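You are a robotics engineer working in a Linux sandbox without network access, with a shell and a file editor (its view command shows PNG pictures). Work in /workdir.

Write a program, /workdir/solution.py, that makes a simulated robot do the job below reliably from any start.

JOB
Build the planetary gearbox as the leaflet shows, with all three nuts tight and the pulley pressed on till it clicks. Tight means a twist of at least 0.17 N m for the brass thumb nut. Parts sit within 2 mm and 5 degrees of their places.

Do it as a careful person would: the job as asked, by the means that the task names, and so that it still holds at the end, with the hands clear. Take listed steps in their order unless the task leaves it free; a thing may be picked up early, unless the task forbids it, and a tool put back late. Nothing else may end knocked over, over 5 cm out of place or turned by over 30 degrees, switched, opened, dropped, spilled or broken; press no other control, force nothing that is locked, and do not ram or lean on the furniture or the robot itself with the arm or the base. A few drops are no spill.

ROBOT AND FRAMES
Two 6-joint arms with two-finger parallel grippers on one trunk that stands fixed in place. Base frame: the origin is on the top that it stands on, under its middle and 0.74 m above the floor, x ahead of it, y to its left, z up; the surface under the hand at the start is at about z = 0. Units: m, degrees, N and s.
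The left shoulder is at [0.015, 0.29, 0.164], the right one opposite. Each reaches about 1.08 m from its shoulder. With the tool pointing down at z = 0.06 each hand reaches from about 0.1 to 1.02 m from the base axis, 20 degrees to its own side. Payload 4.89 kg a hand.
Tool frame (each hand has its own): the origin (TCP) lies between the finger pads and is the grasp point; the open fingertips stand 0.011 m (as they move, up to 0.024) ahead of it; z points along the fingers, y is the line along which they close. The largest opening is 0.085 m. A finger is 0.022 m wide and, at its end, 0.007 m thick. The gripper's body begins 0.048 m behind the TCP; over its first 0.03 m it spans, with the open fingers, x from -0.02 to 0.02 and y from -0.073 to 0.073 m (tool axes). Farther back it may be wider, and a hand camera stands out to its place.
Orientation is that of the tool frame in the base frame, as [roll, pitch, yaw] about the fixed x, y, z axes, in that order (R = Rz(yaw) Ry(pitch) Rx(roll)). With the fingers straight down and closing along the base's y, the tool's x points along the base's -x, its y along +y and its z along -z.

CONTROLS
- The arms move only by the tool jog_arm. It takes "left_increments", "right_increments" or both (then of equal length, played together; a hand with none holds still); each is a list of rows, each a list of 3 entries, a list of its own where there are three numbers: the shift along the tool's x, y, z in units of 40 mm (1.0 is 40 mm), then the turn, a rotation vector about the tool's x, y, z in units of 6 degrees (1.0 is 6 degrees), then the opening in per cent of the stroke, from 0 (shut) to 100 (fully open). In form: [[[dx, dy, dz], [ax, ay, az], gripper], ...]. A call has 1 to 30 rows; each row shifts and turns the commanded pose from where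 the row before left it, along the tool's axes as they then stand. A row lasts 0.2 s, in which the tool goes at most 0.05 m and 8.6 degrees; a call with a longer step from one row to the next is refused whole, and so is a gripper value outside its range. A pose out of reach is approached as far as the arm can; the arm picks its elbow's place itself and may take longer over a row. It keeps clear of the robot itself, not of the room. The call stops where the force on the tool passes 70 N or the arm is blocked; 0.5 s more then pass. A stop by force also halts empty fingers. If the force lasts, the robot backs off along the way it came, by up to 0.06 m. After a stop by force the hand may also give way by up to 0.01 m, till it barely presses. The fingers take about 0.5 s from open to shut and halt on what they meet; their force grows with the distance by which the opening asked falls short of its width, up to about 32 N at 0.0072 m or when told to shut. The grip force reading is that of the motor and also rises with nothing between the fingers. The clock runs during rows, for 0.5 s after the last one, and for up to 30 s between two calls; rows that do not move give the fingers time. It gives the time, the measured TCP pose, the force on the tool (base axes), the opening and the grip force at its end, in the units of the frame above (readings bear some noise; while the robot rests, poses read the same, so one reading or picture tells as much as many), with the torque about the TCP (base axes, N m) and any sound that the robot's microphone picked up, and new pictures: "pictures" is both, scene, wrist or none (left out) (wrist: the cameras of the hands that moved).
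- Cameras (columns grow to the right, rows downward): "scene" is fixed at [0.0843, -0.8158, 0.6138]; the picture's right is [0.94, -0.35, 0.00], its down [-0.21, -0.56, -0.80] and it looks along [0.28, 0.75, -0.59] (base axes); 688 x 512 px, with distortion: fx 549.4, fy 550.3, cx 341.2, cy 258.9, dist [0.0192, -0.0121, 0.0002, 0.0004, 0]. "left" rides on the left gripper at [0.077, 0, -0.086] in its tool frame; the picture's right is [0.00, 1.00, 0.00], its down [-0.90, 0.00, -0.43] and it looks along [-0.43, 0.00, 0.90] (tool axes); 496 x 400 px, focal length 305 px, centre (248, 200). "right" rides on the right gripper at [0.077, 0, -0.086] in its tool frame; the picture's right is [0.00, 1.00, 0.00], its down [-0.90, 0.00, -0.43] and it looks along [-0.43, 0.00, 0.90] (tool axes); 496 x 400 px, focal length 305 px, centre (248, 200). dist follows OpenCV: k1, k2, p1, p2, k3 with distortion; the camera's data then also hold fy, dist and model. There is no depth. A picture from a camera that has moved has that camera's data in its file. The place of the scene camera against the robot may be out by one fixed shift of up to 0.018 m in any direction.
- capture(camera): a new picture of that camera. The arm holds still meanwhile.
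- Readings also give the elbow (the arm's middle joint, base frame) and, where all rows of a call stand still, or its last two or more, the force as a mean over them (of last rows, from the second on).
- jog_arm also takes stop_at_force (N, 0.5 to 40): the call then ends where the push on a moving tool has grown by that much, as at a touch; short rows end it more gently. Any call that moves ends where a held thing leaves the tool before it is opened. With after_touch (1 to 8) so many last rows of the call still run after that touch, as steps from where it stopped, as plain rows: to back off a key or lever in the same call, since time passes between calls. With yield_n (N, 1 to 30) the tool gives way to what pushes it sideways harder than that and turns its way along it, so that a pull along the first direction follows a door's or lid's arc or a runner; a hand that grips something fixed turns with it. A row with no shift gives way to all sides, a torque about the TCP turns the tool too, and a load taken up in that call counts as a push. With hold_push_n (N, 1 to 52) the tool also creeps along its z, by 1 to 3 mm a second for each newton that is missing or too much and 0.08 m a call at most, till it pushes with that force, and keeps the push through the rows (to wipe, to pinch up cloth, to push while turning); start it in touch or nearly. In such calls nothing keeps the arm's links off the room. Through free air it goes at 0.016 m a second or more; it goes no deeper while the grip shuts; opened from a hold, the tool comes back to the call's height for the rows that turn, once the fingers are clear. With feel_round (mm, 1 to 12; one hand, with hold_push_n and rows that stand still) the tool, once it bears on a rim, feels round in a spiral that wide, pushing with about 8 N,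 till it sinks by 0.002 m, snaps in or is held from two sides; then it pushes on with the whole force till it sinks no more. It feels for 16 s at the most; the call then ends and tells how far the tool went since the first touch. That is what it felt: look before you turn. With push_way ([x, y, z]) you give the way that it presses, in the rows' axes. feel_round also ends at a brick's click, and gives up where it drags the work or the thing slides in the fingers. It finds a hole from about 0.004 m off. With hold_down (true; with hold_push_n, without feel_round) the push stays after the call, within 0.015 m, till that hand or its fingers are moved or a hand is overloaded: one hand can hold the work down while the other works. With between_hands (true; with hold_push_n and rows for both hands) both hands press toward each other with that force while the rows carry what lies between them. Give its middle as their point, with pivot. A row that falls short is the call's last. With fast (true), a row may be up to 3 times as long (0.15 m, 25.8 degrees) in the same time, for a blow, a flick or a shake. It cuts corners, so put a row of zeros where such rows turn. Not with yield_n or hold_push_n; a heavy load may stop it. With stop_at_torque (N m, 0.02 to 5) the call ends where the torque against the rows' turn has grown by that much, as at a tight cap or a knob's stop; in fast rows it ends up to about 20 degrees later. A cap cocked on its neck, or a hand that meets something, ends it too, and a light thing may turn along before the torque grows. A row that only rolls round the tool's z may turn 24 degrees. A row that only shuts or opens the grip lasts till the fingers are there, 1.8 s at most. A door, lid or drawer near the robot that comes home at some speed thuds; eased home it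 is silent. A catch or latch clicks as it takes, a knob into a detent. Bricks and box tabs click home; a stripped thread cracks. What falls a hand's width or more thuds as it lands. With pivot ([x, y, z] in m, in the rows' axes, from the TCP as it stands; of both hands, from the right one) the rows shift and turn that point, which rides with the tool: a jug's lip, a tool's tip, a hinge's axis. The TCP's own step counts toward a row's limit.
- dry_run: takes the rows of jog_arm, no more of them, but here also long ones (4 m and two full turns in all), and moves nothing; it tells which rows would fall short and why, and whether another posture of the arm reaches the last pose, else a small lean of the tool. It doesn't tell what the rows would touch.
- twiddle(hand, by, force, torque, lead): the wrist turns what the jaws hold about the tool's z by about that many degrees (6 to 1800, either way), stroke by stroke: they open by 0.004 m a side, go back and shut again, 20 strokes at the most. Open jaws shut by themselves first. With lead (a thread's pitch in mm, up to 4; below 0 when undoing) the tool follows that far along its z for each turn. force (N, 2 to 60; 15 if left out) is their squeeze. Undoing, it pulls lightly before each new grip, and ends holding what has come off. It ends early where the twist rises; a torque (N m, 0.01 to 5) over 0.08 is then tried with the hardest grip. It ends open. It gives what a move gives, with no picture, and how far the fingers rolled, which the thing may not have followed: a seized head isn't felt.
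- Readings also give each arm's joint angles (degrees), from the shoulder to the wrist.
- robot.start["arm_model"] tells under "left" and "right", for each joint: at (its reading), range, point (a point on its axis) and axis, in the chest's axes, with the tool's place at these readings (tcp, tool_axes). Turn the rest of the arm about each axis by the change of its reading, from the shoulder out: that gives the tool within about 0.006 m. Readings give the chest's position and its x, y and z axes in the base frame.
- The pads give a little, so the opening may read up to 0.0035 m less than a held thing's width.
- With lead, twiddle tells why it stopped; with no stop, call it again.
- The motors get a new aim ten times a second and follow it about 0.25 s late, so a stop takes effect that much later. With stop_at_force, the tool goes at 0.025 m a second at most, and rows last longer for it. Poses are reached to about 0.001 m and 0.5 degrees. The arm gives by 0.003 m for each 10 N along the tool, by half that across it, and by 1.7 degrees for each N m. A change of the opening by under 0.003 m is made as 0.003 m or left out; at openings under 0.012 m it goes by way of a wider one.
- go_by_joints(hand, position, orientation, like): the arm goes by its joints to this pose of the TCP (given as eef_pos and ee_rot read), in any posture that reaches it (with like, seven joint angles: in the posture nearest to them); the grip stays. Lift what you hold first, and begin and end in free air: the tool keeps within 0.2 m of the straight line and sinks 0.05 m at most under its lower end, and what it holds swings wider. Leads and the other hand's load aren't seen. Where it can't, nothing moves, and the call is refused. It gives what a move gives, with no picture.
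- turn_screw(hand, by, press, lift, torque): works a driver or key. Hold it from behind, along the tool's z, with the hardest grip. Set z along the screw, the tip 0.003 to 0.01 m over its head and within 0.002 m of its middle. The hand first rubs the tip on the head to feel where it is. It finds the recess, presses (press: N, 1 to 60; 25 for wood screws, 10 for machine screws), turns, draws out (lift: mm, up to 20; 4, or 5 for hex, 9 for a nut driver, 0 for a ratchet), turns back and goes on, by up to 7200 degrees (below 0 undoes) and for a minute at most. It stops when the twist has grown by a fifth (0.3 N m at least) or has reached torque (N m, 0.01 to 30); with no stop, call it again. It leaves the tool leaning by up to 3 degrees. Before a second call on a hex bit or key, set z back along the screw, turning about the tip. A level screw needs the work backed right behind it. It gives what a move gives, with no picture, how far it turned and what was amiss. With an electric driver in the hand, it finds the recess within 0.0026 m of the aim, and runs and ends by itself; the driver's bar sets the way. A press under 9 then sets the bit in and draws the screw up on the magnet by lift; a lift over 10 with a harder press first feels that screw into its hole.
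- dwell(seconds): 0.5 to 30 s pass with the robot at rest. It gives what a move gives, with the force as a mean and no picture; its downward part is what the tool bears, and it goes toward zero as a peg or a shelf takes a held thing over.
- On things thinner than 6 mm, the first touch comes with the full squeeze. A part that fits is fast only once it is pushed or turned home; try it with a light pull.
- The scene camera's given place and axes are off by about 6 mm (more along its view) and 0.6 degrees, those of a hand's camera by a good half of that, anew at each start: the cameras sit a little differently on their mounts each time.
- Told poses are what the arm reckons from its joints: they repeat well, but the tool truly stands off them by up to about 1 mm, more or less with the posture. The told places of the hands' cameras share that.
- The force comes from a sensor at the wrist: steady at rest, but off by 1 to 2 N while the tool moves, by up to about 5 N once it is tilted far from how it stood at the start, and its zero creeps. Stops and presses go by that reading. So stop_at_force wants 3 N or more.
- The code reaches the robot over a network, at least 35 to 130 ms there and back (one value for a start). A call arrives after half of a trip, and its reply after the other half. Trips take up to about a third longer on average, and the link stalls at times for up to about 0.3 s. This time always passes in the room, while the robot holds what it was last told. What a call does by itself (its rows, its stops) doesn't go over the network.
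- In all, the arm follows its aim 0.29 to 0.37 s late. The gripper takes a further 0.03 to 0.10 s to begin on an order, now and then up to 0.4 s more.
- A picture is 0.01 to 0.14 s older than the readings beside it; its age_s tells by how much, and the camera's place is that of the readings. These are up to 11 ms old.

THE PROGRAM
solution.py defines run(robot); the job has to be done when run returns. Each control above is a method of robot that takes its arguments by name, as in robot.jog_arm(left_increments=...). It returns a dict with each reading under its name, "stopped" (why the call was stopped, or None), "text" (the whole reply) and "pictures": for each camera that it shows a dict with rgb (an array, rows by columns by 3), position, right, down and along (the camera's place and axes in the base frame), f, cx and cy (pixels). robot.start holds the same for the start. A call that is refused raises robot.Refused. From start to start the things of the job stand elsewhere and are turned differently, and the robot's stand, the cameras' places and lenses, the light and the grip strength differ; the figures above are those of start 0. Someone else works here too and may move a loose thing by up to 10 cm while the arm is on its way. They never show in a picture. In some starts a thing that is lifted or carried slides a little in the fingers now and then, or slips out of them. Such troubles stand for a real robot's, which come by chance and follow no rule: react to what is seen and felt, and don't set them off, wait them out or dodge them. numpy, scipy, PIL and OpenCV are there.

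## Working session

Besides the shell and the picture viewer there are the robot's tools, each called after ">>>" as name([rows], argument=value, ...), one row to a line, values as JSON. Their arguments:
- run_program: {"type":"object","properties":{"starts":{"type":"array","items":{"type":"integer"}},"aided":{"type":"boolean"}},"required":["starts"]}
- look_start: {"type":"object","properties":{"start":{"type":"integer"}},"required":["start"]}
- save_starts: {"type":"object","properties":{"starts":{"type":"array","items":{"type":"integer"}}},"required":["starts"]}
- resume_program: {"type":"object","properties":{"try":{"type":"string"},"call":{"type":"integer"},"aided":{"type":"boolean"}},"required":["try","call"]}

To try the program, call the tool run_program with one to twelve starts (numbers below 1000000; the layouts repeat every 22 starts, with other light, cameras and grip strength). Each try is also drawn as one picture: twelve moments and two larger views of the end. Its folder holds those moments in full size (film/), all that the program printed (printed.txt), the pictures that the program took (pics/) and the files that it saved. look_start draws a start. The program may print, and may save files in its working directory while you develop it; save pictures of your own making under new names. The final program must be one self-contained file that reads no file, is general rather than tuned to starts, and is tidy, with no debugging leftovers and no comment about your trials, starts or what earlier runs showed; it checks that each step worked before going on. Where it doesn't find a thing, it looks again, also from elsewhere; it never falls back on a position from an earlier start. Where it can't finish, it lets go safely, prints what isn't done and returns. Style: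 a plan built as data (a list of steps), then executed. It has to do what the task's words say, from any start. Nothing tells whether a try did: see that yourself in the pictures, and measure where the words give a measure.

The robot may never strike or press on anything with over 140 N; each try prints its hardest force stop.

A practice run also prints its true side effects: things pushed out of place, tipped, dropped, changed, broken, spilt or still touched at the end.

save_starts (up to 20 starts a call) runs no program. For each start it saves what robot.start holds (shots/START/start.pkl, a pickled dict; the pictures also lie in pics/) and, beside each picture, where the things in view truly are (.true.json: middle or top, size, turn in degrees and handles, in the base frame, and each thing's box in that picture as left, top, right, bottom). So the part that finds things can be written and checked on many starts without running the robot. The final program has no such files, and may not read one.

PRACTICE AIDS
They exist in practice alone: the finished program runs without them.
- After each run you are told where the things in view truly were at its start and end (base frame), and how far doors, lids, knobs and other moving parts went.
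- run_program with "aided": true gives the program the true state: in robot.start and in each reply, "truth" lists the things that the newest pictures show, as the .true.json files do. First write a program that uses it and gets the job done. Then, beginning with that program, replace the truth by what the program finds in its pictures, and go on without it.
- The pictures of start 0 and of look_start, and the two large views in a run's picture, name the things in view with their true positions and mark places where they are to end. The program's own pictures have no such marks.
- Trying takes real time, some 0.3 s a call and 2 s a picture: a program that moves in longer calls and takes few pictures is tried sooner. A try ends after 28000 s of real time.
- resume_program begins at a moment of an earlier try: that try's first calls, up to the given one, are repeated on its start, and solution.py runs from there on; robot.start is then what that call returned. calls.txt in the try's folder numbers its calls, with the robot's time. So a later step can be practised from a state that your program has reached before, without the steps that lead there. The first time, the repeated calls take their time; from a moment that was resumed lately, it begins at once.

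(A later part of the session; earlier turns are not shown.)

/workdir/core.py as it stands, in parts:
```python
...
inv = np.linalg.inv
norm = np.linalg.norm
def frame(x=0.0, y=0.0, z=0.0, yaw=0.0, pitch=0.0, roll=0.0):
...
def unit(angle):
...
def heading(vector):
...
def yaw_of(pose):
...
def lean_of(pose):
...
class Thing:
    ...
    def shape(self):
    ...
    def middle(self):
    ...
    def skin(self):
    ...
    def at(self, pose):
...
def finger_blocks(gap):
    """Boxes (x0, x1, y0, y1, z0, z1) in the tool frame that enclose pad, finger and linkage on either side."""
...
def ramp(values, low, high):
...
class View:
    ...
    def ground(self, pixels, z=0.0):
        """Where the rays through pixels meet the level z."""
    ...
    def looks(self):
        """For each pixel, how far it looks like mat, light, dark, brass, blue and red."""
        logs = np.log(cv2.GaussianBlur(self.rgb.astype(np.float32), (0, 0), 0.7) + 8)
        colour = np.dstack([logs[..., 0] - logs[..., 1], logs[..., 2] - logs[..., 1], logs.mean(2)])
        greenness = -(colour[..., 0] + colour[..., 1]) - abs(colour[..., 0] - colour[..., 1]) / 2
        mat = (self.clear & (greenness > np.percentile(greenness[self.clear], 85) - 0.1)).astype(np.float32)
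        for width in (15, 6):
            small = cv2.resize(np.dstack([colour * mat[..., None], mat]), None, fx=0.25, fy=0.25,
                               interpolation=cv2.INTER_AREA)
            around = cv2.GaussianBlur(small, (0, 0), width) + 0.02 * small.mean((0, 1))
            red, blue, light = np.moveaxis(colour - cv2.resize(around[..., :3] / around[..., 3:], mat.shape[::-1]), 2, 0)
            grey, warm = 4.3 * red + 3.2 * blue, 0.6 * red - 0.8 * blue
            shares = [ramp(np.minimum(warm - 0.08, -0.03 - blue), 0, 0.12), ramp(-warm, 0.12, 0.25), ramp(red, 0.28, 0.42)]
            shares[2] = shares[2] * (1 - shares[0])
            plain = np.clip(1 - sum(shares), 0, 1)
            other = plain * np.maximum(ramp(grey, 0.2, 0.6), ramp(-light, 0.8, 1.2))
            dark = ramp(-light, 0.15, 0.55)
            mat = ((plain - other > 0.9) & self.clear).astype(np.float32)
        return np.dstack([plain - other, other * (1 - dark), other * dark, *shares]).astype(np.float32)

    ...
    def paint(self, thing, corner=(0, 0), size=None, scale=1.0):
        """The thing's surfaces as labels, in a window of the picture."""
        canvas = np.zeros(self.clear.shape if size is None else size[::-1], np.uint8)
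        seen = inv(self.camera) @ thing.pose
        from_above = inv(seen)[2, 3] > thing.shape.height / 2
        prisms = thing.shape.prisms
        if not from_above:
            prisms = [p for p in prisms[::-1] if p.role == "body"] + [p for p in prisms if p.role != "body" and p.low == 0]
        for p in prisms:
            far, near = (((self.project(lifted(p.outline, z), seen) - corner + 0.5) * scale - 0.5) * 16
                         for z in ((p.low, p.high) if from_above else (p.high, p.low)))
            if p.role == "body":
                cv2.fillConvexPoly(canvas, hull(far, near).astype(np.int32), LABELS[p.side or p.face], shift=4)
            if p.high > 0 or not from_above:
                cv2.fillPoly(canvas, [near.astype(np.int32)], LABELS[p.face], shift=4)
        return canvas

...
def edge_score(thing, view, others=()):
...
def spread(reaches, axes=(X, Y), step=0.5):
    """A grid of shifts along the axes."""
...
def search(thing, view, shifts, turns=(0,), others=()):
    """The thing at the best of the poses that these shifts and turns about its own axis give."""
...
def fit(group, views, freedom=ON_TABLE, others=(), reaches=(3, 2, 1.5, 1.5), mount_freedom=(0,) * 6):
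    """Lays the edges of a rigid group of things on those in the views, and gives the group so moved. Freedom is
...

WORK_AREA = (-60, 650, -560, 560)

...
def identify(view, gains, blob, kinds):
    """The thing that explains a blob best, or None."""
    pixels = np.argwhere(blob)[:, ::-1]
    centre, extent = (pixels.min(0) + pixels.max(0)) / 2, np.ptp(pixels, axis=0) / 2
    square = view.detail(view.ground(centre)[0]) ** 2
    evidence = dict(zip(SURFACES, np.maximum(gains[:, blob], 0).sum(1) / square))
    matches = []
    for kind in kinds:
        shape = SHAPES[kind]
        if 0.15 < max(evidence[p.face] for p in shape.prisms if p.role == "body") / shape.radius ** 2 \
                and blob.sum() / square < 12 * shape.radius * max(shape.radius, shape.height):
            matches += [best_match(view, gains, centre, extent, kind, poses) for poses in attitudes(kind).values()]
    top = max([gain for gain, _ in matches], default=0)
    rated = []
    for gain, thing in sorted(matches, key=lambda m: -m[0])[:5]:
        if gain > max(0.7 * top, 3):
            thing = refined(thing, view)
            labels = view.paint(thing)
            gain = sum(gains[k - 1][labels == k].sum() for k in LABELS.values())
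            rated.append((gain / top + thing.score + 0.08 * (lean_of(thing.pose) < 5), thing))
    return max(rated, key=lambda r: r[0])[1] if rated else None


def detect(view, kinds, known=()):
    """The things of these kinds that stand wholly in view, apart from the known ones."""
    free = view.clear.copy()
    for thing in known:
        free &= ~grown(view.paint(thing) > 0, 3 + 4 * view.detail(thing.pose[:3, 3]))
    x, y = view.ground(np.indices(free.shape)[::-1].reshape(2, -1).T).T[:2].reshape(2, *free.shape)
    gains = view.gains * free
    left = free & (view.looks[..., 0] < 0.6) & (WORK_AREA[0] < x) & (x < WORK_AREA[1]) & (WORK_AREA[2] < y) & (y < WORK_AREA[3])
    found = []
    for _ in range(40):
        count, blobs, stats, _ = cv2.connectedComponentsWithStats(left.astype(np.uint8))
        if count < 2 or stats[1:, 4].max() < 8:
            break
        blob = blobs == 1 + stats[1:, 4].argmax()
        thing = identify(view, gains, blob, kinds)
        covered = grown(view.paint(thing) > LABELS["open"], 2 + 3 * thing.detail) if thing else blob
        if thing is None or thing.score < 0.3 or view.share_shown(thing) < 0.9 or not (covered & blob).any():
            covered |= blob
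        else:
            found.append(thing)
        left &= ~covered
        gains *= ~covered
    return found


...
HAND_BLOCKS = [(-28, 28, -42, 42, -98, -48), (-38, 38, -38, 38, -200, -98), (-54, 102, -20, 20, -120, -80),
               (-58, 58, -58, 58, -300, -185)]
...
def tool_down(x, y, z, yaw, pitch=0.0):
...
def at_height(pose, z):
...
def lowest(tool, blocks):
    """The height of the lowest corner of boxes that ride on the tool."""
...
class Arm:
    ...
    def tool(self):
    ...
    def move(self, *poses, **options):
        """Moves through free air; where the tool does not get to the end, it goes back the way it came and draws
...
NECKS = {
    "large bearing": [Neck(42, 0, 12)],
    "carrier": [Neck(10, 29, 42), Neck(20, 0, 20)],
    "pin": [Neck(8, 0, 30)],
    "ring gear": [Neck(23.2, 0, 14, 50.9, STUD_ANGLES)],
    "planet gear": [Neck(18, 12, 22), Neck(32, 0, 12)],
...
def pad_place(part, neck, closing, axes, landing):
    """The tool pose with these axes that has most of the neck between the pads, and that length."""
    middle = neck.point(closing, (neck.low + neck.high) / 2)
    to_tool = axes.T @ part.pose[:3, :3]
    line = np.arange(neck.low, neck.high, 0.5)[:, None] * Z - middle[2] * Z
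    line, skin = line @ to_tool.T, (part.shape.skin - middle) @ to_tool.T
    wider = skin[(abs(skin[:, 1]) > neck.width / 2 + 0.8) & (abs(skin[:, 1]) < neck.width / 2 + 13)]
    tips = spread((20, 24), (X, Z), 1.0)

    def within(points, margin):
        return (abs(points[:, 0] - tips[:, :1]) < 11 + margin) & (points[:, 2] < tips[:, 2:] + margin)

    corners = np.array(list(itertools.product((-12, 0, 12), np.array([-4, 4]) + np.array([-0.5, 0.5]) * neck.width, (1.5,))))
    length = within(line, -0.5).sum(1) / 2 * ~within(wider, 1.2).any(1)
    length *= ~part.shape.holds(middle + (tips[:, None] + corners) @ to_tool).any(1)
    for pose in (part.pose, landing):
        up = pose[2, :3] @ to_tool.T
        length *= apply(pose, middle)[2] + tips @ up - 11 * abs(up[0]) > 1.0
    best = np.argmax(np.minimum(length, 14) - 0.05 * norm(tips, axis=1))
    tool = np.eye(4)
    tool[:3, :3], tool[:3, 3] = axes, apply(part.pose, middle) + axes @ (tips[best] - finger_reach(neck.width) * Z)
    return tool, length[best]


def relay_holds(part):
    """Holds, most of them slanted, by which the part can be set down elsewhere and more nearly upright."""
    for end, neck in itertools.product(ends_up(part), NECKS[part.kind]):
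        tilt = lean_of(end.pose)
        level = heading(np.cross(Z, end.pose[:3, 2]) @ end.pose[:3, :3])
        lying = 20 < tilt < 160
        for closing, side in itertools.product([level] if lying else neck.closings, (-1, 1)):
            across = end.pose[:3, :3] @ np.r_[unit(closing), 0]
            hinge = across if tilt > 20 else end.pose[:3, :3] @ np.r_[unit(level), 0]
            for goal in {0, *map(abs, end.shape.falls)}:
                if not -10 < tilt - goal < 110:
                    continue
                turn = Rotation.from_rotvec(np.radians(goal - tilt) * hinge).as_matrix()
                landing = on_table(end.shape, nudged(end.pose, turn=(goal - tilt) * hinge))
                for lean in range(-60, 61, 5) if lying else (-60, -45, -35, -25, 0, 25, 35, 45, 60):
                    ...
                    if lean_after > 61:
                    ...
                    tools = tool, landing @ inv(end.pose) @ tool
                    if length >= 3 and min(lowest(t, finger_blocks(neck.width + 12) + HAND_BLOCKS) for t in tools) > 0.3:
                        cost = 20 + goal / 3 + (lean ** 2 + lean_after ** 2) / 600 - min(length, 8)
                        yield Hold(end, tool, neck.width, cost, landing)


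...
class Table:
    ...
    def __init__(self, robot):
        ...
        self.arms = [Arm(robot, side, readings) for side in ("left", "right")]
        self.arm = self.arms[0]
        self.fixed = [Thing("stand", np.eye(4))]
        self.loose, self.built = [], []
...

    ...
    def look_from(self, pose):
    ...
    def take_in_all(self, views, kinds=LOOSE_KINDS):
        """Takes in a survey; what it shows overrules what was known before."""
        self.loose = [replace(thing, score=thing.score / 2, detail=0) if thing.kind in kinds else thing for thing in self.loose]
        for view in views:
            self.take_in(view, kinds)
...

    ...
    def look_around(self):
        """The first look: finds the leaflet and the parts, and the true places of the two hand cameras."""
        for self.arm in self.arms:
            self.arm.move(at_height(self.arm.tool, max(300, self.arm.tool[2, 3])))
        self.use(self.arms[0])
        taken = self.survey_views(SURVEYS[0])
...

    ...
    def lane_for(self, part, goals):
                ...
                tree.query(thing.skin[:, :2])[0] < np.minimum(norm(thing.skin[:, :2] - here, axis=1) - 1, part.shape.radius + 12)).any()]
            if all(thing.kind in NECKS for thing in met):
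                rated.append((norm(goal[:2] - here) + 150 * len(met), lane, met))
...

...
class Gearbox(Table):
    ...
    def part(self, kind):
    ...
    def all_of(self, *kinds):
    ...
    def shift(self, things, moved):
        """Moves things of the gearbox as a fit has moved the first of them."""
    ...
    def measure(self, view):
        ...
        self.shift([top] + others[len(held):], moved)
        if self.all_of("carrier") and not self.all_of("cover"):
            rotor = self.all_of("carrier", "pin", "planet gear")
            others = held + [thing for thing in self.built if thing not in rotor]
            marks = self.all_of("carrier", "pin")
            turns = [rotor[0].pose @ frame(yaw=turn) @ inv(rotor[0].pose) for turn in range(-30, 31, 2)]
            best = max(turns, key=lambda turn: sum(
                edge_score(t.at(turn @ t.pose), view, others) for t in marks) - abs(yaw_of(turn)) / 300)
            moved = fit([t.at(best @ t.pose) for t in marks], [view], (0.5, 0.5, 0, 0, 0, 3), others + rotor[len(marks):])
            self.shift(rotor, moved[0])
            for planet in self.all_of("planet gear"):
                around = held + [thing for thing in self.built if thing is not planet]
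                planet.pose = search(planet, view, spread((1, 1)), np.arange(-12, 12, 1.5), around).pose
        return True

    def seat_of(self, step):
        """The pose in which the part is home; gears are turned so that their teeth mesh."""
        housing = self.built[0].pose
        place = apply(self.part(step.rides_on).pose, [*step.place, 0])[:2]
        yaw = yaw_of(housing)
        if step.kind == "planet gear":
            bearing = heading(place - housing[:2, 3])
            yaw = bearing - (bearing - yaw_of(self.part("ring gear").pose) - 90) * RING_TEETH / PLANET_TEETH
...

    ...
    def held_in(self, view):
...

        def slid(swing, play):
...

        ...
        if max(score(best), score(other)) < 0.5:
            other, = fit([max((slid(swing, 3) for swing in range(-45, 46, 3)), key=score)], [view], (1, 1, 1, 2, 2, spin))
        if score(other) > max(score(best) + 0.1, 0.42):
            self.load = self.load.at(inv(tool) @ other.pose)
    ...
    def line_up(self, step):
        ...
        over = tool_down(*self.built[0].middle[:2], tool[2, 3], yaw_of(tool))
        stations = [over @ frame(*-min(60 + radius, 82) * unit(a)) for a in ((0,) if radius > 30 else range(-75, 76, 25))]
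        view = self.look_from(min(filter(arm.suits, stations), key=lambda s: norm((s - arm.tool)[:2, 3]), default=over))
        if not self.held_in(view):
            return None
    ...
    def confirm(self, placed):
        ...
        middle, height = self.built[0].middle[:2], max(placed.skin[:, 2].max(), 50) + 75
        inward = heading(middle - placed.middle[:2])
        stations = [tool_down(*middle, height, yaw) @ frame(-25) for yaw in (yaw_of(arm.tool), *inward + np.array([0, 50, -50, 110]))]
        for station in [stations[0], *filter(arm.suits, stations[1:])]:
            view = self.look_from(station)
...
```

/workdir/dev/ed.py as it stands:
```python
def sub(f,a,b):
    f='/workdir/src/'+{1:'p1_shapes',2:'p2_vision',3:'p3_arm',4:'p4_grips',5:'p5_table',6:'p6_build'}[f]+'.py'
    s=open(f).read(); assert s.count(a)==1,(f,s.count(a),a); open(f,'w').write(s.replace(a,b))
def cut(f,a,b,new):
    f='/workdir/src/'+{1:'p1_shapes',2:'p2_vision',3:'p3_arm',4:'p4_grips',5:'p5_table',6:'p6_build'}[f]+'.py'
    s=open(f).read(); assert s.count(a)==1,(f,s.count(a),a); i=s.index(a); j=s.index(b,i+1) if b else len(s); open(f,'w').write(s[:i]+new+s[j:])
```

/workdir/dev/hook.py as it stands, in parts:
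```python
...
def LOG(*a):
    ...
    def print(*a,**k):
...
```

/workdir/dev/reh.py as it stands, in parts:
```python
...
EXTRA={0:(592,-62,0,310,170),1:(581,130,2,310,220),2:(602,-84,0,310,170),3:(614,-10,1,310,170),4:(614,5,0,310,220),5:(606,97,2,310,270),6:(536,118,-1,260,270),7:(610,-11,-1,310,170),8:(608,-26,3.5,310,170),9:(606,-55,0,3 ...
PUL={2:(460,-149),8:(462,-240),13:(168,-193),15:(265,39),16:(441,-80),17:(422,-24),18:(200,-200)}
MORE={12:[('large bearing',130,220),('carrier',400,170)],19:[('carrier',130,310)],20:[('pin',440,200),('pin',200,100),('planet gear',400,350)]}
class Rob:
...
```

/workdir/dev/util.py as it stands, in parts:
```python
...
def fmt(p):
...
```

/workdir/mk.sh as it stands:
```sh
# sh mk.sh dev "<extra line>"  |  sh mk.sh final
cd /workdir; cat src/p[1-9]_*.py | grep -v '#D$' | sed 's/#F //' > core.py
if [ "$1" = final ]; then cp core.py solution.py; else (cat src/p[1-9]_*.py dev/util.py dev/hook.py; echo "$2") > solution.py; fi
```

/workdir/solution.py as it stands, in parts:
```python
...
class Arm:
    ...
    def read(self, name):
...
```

```bash
cd /workdir/dev && python3 - <<'E'
from ed import *
sub(2,'''            red, blue, light = np.moveaxis(colour - cv2.resize(around[..., :3] / around[..., 3:], mat.shape[::-1]), 2, 0)
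''','''            mat_colour = cv2.resize(around[..., :3] / around[..., 3:], mat.shape[::-1])
            red, blue, light = np.moveaxis(colour - mat_colour, 2, 0)
''')
sub(2,'''            shares = [ramp(np.minimum(warm - 0.08, -0.03 - blue), 0, 0.12), ramp(-warm, 0.12, 0.25), ramp(red, 0.28, 0.42)]
            shares[2] = shares[2] * (1 - shares[0])
''','''            brass = ramp(np.minimum(warm - 0.08, -0.03 - blue), 0, 0.12)
            shares = [brass, ramp(-warm, 0.12, 0.25), ramp(red, 0.28, 0.42) * (1 - brass)]
''')
sub(2,'''            prisms = [p for p in prisms[::-1] if p.role == "body"] + [p for p in prisms if p.role != "body" and p.low == 0]
''','''            bodies = [p for p in prisms if p.role == "body"]
            prisms = bodies[::-1] + [p for p in prisms if p.role != "body" and p.low == 0]
''')
sub(2,'''    x, y = view.ground(np.indices(free.shape)[::-1].reshape(2, -1).T).T[:2].reshape(2, *free.shape)
''','''    ground = view.ground(np.indices(free.shape)[::-1].reshape(2, -1).T)[:, :2]
    in_area = ((WORK_AREA[0] < ground) & (ground < WORK_AREA[1])).all(1).reshape(free.shape)
''')
sub(2,'''    left = free & (view.looks[..., 0] < 0.6) & (WORK_AREA[0] < x) & (x < WORK_AREA[1]) & (WORK_AREA[2] < y) & (y < WORK_AREA[3])
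''','''    left = free & in_area & (view.looks[..., 0] < 0.6)
''')
sub(2,"WORK_AREA = (-60, 650, -560, 560)","WORK_AREA = np.array([(-60, -560), (650, 560)])")
sub(4,'''    corners = np.array(list(itertools.product((-12, 0, 12), np.array([-4, 4]) + np.array([-0.5, 0.5]) * neck.width, (1.5,))))
''','''    corners = np.array([(x, side * (neck.width / 2 + 4), 1.5) for x in (-12, 0, 12) for side in (-1, 1)])
''')
sub(4,'''                    if length >= 3 and min(lowest(t, finger_blocks(neck.width + 12) + HAND_BLOCKS) for t in tools) > 0.3:
''','''                    if length >= 3 and min(lowest(pose, hand) for pose in tools) > 0.3:
''')
sub(4,'''        tilt = lean_of(end.pose)
''','''        tilt, hand = lean_of(end.pose), finger_blocks(neck.width + 12) + HAND_BLOCKS
''')
sub(5,'''        self.loose = [replace(thing, score=thing.score / 2, detail=0) if thing.kind in kinds else thing for thing in self.loose]
''','''        self.loose = [replace(t, score=t.score / 2, detail=0) if t.kind in kinds else t for t in self.loose]
''')
cut(5,'''        rated = []
        for goal in goals:''','''            if all(thing.kind in NECKS''','''        here, rated = part.middle[:2], []
        keep_off = {thing: np.minimum(norm(thing.skin[:, :2] - here, axis=1) - 1, part.shape.radius + 12)
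                    for thing in self.fixed + self.loose if thing is not part}
        for goal in goals:
            lane = np.linspace(part.pose[:3, 3], goal, 20)
            tree = cKDTree(lane[:, :2])
            met = [thing for thing, least in keep_off.items() if (tree.query(thing.skin[:, :2])[0] < least).any()]
''')
sub(5,'''        for self.arm in self.arms:
            self.arm.move(at_height(self.arm.tool, max(300, self.arm.tool[2, 3])))
''','''        for arm in self.arms:
            arm.move(at_height(arm.tool, max(300, arm.tool[2, 3])))
''')
sub(5,"        self.arm = self.arms[0]\n","        self.arm = self.arms[1]\n")
cut(6,'''        if self.all_of("carrier") and not self.all_of("cover"):''','''    def seat_of''','''        if self.all_of("carrier") and not self.all_of("cover"):
            self.measure_rotor(view, held)
        return True

    def measure_rotor(self, view, held):
        """Brings the turn of the carrier, and that of each planet gear on it, up to date."""
        rotor, marks = self.all_of("carrier", "pin", "planet gear"), self.all_of("carrier", "pin")
        others = held + [thing for thing in self.built if thing not in rotor]

        def turned(angle):
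            motion = rotor[0].pose @ frame(yaw=angle) @ inv(rotor[0].pose)
            return [thing.at(motion @ thing.pose) for thing in marks]

        best = max(range(-30, 31, 2), key=lambda a: sum(edge_score(t, view, others) for t in turned(a)) - abs(a) / 300)
        self.shift(rotor, fit(turned(best), [view], (0.5, 0.5, 0, 0, 0, 3), others + self.all_of("planet gear"))[0])
        LOG("carrier", fmt(inv(self.built[0].pose) @ rotor[0].pose))  #D
        for planet in self.all_of("planet gear"):
            around = held + [thing for thing in self.built if thing is not planet]
            planet.pose = search(planet, view, spread((1, 1)), np.arange(-12, 12, 1.5), around).pose

''')
sub(6,'''            other, = fit([max((slid(swing, 3) for swing in range(-45, 46, 3)), key=score)], [view], (1, 1, 1, 2, 2, spin))
''','''            swung = max((slid(swing, 3) for swing in range(-45, 46, 3)), key=score)
            other, = fit([swung], [view], (1, 1, 1, 2, 2, spin))
''')
sub(6,'''        stations = [over @ frame(*-min(60 + radius, 82) * unit(a)) for a in ((0,) if radius > 30 else range(-75, 76, 25))]
        view = self.look_from(min(filter(arm.suits, stations), key=lambda s: norm((s - arm.tool)[:2, 3]), default=over))
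''','''        bearings = (0,) if radius > 30 else range(-75, 76, 25)
        stations = filter(arm.suits, (over @ frame(*-min(60 + radius, 82) * unit(bearing)) for bearing in bearings))
        view = self.look_from(min(stations, key=lambda station: norm((station - arm.tool)[:2, 3]), default=over))
''')
sub(6,'''        inward = heading(middle - placed.middle[:2])
        stations = [tool_down(*middle, height, yaw) @ frame(-25) for yaw in (yaw_of(arm.tool), *inward + np.array([0, 50, -50, 110]))]
''','''        yaws = [yaw_of(arm.tool)] + [heading(middle - placed.middle[:2]) + turn for turn in (0, 50, -50, 110)]
        stations = [tool_down(*middle, height, yaw) @ frame(-25) for yaw in yaws]
''')
E
cd .. && sh mk.sh final && awk 'length>120{print FNR": "$0}' core.py; cat > dev/sc.py <<'E'
import glob,re,sys,collections,numpy as np
D=collections.defaultdict(list)
for pat in sys.argv[1:]:
  for f in sorted(glob.glob('/workdir/runs/%s/log.txt'%pat)):
    kind=None; last=''
    for l in open(f):
        l=re.sub(r'^\[[^]]*\] ','',l); r=f.split('/')[-2]
        if l.startswith('====='): kind=l.split(None,2)[2].strip(); n=0
        elif l.startswith('placed'):
            w=l.replace('(','').split(); n+=1; D['placed',kind].append((float(w[8]),r,n)); D['off',kind].append((-round(np.hypot(float(w[1]),float(w[2])),1),r,n))
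        elif l.startswith('gearbox by'): D['gearbox',l.split('(')[0][11:]].append((float(l.split()[-1]),r,kind))
        elif l.startswith('held'): D['held',kind].append((max(map(float,re.search(r'\[([\d. ]+)\]',l).group(1).split())),r))
        elif l.startswith('calibration'): D['calib',''].append((min(map(float,re.search(r'\[([\d. ]+)\]',l).group(1).split())),r))
for k in sorted(D):
    v=sorted(D[k]); print(k,len(v),'med',v[len(v)//2][0],[(float(x[0]),x[1][-3:],*x[2:]) for x in v[:3]])
E
python3 dev/sc.py '02*' '017*'
```

```text
('calib', '') 52 med 0.63 [(0.54, '210'), (0.54, '216'), (0.55, 't14')]
('gearbox', 'cover ') 194 med 0.71 [(0.54, '216', 'pulley'), (0.57, '200', 'pulley'), (0.58, '200', 'pulley')]
('gearbox', 'housing ') 247 med 0.64 [(0.52, 't14', 'carrier'), (0.53, 't14', 'pin'), (0.54, 't30', 'ring gear')]
('gearbox', 'ring gear ') 185 med 0.75 [(0.65, '216', 'sun gear'), (0.67, 't14', 'sun gear'), (0.67, 't10', 'planet gear')]
('held', 'carrier') 23 med 0.63 [(0.53, 't10'), (0.55, '254'), (0.56, '201')]
('held', 'cover') 18 med 0.71 [(0.64, '200'), (0.64, '216'), (0.67, 't14')]
('held', 'large bearing') 23 med 0.77 [(0.68, '201'), (0.7, '254'), (0.72, 't10')]
('held', 'pin') 72 med 0.6 [(0.39, 't15'), (0.45, 'rt4'), (0.48, '209')]
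('held', 'planet gear') 56 med 0.63 [(0.52, '209'), (0.54, 't14'), (0.54, '201')]
('held', 'pulley') 17 med 0.69 [(0.6, 't30'), (0.65, '200'), (0.65, '203')]
('held', 'ring gear') 19 med 0.66 [(0.6, 't10'), (0.62, 't30'), (0.62, '209')]
('held', 'small bearing') 17 med 0.74 [(0.67, 't14'), (0.67, '200'), (0.68, '216')]
('held', 'sun gear') 18 med 0.5 [(0.39, '201'), (0.42, '200'), (0.42, '216')]
('held', 'thumb nut') 54 med 0.77 [(0.69, '200'), (0.7, '209'), (0.71, '200')]
('off', 'carrier') 22 med -0.1 [(-0.2, 't15', 1), (-0.2, 't37', 1), (-0.2, 'rt4', 1)]
('off', 'cover') 18 med -0.1 [(-0.1, 'rt0', 1), (-0.1, 't10', 1), (-0.1, 'rt4', 1)]
('off', 'large bearing') 23 med -0.3 [(-0.8, '254', 1), (-0.5, '209', 1), (-0.4, 't16', 1)]
('off', 'pin') 76 med -0.3 [(-0.9, '217', 1), (-0.8, 'rt0', 2), (-0.8, 'rt4', 2)]
('off', 'planet gear') 56 med -0.2 [(-0.5, 't14', 1), (-0.4, 't15', 1), (-0.4, 'rt0', 1)]
('off', 'pulley') 17 med -0.4 [(-0.5, '203', 1), (-0.5, '209', 1), (-0.4, 't16', 1)]
('off', 'ring gear') 19 med -0.0 [(-0.1, 't14', 1), (-0.1, '215', 1), (-0.0, 't15', 1)]
('off', 'small bearing') 17 med -0.2 [(-0.4, '204', 1), (-0.3, 't16', 1), (-0.3, '199', 1)]
('off', 'sun gear') 18 med -0.4 [(-1.0, '200', 1), (-0.8, 't30', 1), (-0.8, '203', 1)]
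('off', 'thumb nut') 54 med -0.5 [(-1.0, 't16', 1), (-1.0, '213', 1), (-0.8, 't10', 1)]
('placed', 'carrier') 22 med 0.78 [(0.73, '218', 1), (0.73, '254', 1), (0.74, 'rt4', 1)]
('placed', 'cover') 18 med 0.74 [(0.65, '200', 1), (0.67, '216', 1), (0.68, 't30', 1)]
('placed', 'large bearing') 23 med 0.9 [(0.78, '254', 1), (0.86, 't14', 1), (0.87, 't11', 1)]
('placed', 'pin') 76 med 0.58 [(0.29, 't14', 1), (0.31, '201', 1), (0.33, 't14', 1)]
('placed', 'planet gear') 56 med 0.66 [(0.54, 't14', 1), (0.55, 't14', 1), (0.55, '201', 1)]
('placed', 'pulley') 17 med 0.81 [(0.73, '216', 1), (0.76, '200', 1), (0.76, '218', 1)]
('placed', 'ring gear') 19 med 0.76 [(0.71, 't14', 1), (0.71, 't10', 1), (0.71, '209', 1)]
('placed', 'small bearing') 17 med 0.81 [(0.74, '216', 1), (0.76, '200', 1), (0.8, '199', 1)]
('placed', 'sun gear') 18 med 0.66 [(0.52, '216', 1), (0.55, 't14', 1), (0.58, 't30', 1)]
('placed', 'thumb nut') 54 med 0.78 [(0.69, '200', 1), (0.7, '200', 1), (0.71, '216', 1)]
```

```bash
cd /workdir && for r in runs/02[01]* runs/017*; do awk '/===== [345] /{f=1;printf "| "} /===== 6 /{f=0} f&&/\] placed/{printf "%s ",$12}' $r/log.txt; echo $r; done | grep -E "0\.[234]"
```

```text
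| 0.42 | 0.42 0.8 | 0.68 runs/020_start0
| 0.58 | 0.38 0.64 | 0.49 runs/020_start10
| 0.61 | 0.33 0.58 | 0.76 runs/020_start30
| 0.74 | 0.43 | 0.41 0.77 runs/020_start37
| 0.37 0.74 | 0.53 | 0.61 runs/020_start4
| 0.67 | 0.34 0.73 | runs/020_start7
| 0.51 | 0.38 0.81 | runs/020_start9
| 0.71 | 0.43 | 0.63 runs/021_start199
| 0.44 | 0.46 | 0.58 runs/021_start200
| 0.35 0.57 | 0.31 0.8 | 0.67 runs/021_start201
| 0.67 | 0.44 | 0.75 runs/021_start203
| 0.59 | 0.47 | 0.6 runs/021_start209
| 0.67 | 0.48 | 0.49 runs/021_start213
| 0.48 | 0.39 0.8 | 0.67 runs/021_start215
| 0.51 | 0.47 | 0.58 runs/021_start216
| 0.56 | 0.43 | 0.63 runs/021_start217
| 0.42 | 0.42 | 0.63 runs/021_start218
| 0.33 0.57 | 0.29 0.75 | 0.58 runs/017_start14
| 0.71 | 0.39 0.63 | 0.46 runs/017_start15
```

```bash
cd /workdir/dev && python3 - <<'E'
s=open('reh.py').read()
s=s.replace("MORE={12:[('large bearing',130,220),('carrier',400,170)],19:[('carrier',130,310)],20:[('pin',440,200),('pin',200,100),('planet gear',400,350)]}","MORE={}").replace("PUL={2:(460,-149),8:(462,-240),13:(168,-193),15:(265,39),16:(441,-80),17:(422,-24),18:(200,-200)}","PUL={8:(462,-240),13:(168,-193),16:(441,-80),17:(422,-24)}")
open('reh.py','w').write(s)
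E
timeout 560 python3 reh.py 8 3 0 11 19 20 -c; cd .. && sh mk.sh dev "" && tail -5 solution.py
```

```text
8 0:r~0(carrier)l~0(pin)l 2:l<path 0 r335 o172 z140> 10:l<path 0 r335 o173 z137> (12s)
3 1:l~25l 2:l~0l<path 0 r524 o116 z140> 9:l~25l 10:l<path 0 r523 o116 z137> 11:r~25r 12:r~25r (13s)
0 2:l~25l<path 0 r562 o122 z140> 10:l<path 0 r562 o75 z137> 12:r~25r~25r (9s)
11 2:l~25l<path 0 r461 o99 z140> 5:l~35l 10:r<path 0 r478 o56 z137> 11:r~25r 16:r~25r (13s)
19 1:l~25l 2:l~25l<path 0 r410 o126 z140> 4:l~25l 10:l<path 1 r410 o83 z137> 11:r~25r (16s)
20 2:l~25l<path 0 r455 o138 z140> 9:l~35l 10:r<path 2 r470 o118 z137> 11:r~25r 12:r~25r (14s)
    except Exception: traceback.print_exc(file=_G['log']); raise
    finally: pickle.dump(_G['views'],open('views.pkl','wb'))
def QUICK():
    PLAN[13:16]=[replace(s,action='seat',seat=67.8,entry=70) for s in PLAN[13:16]]
```

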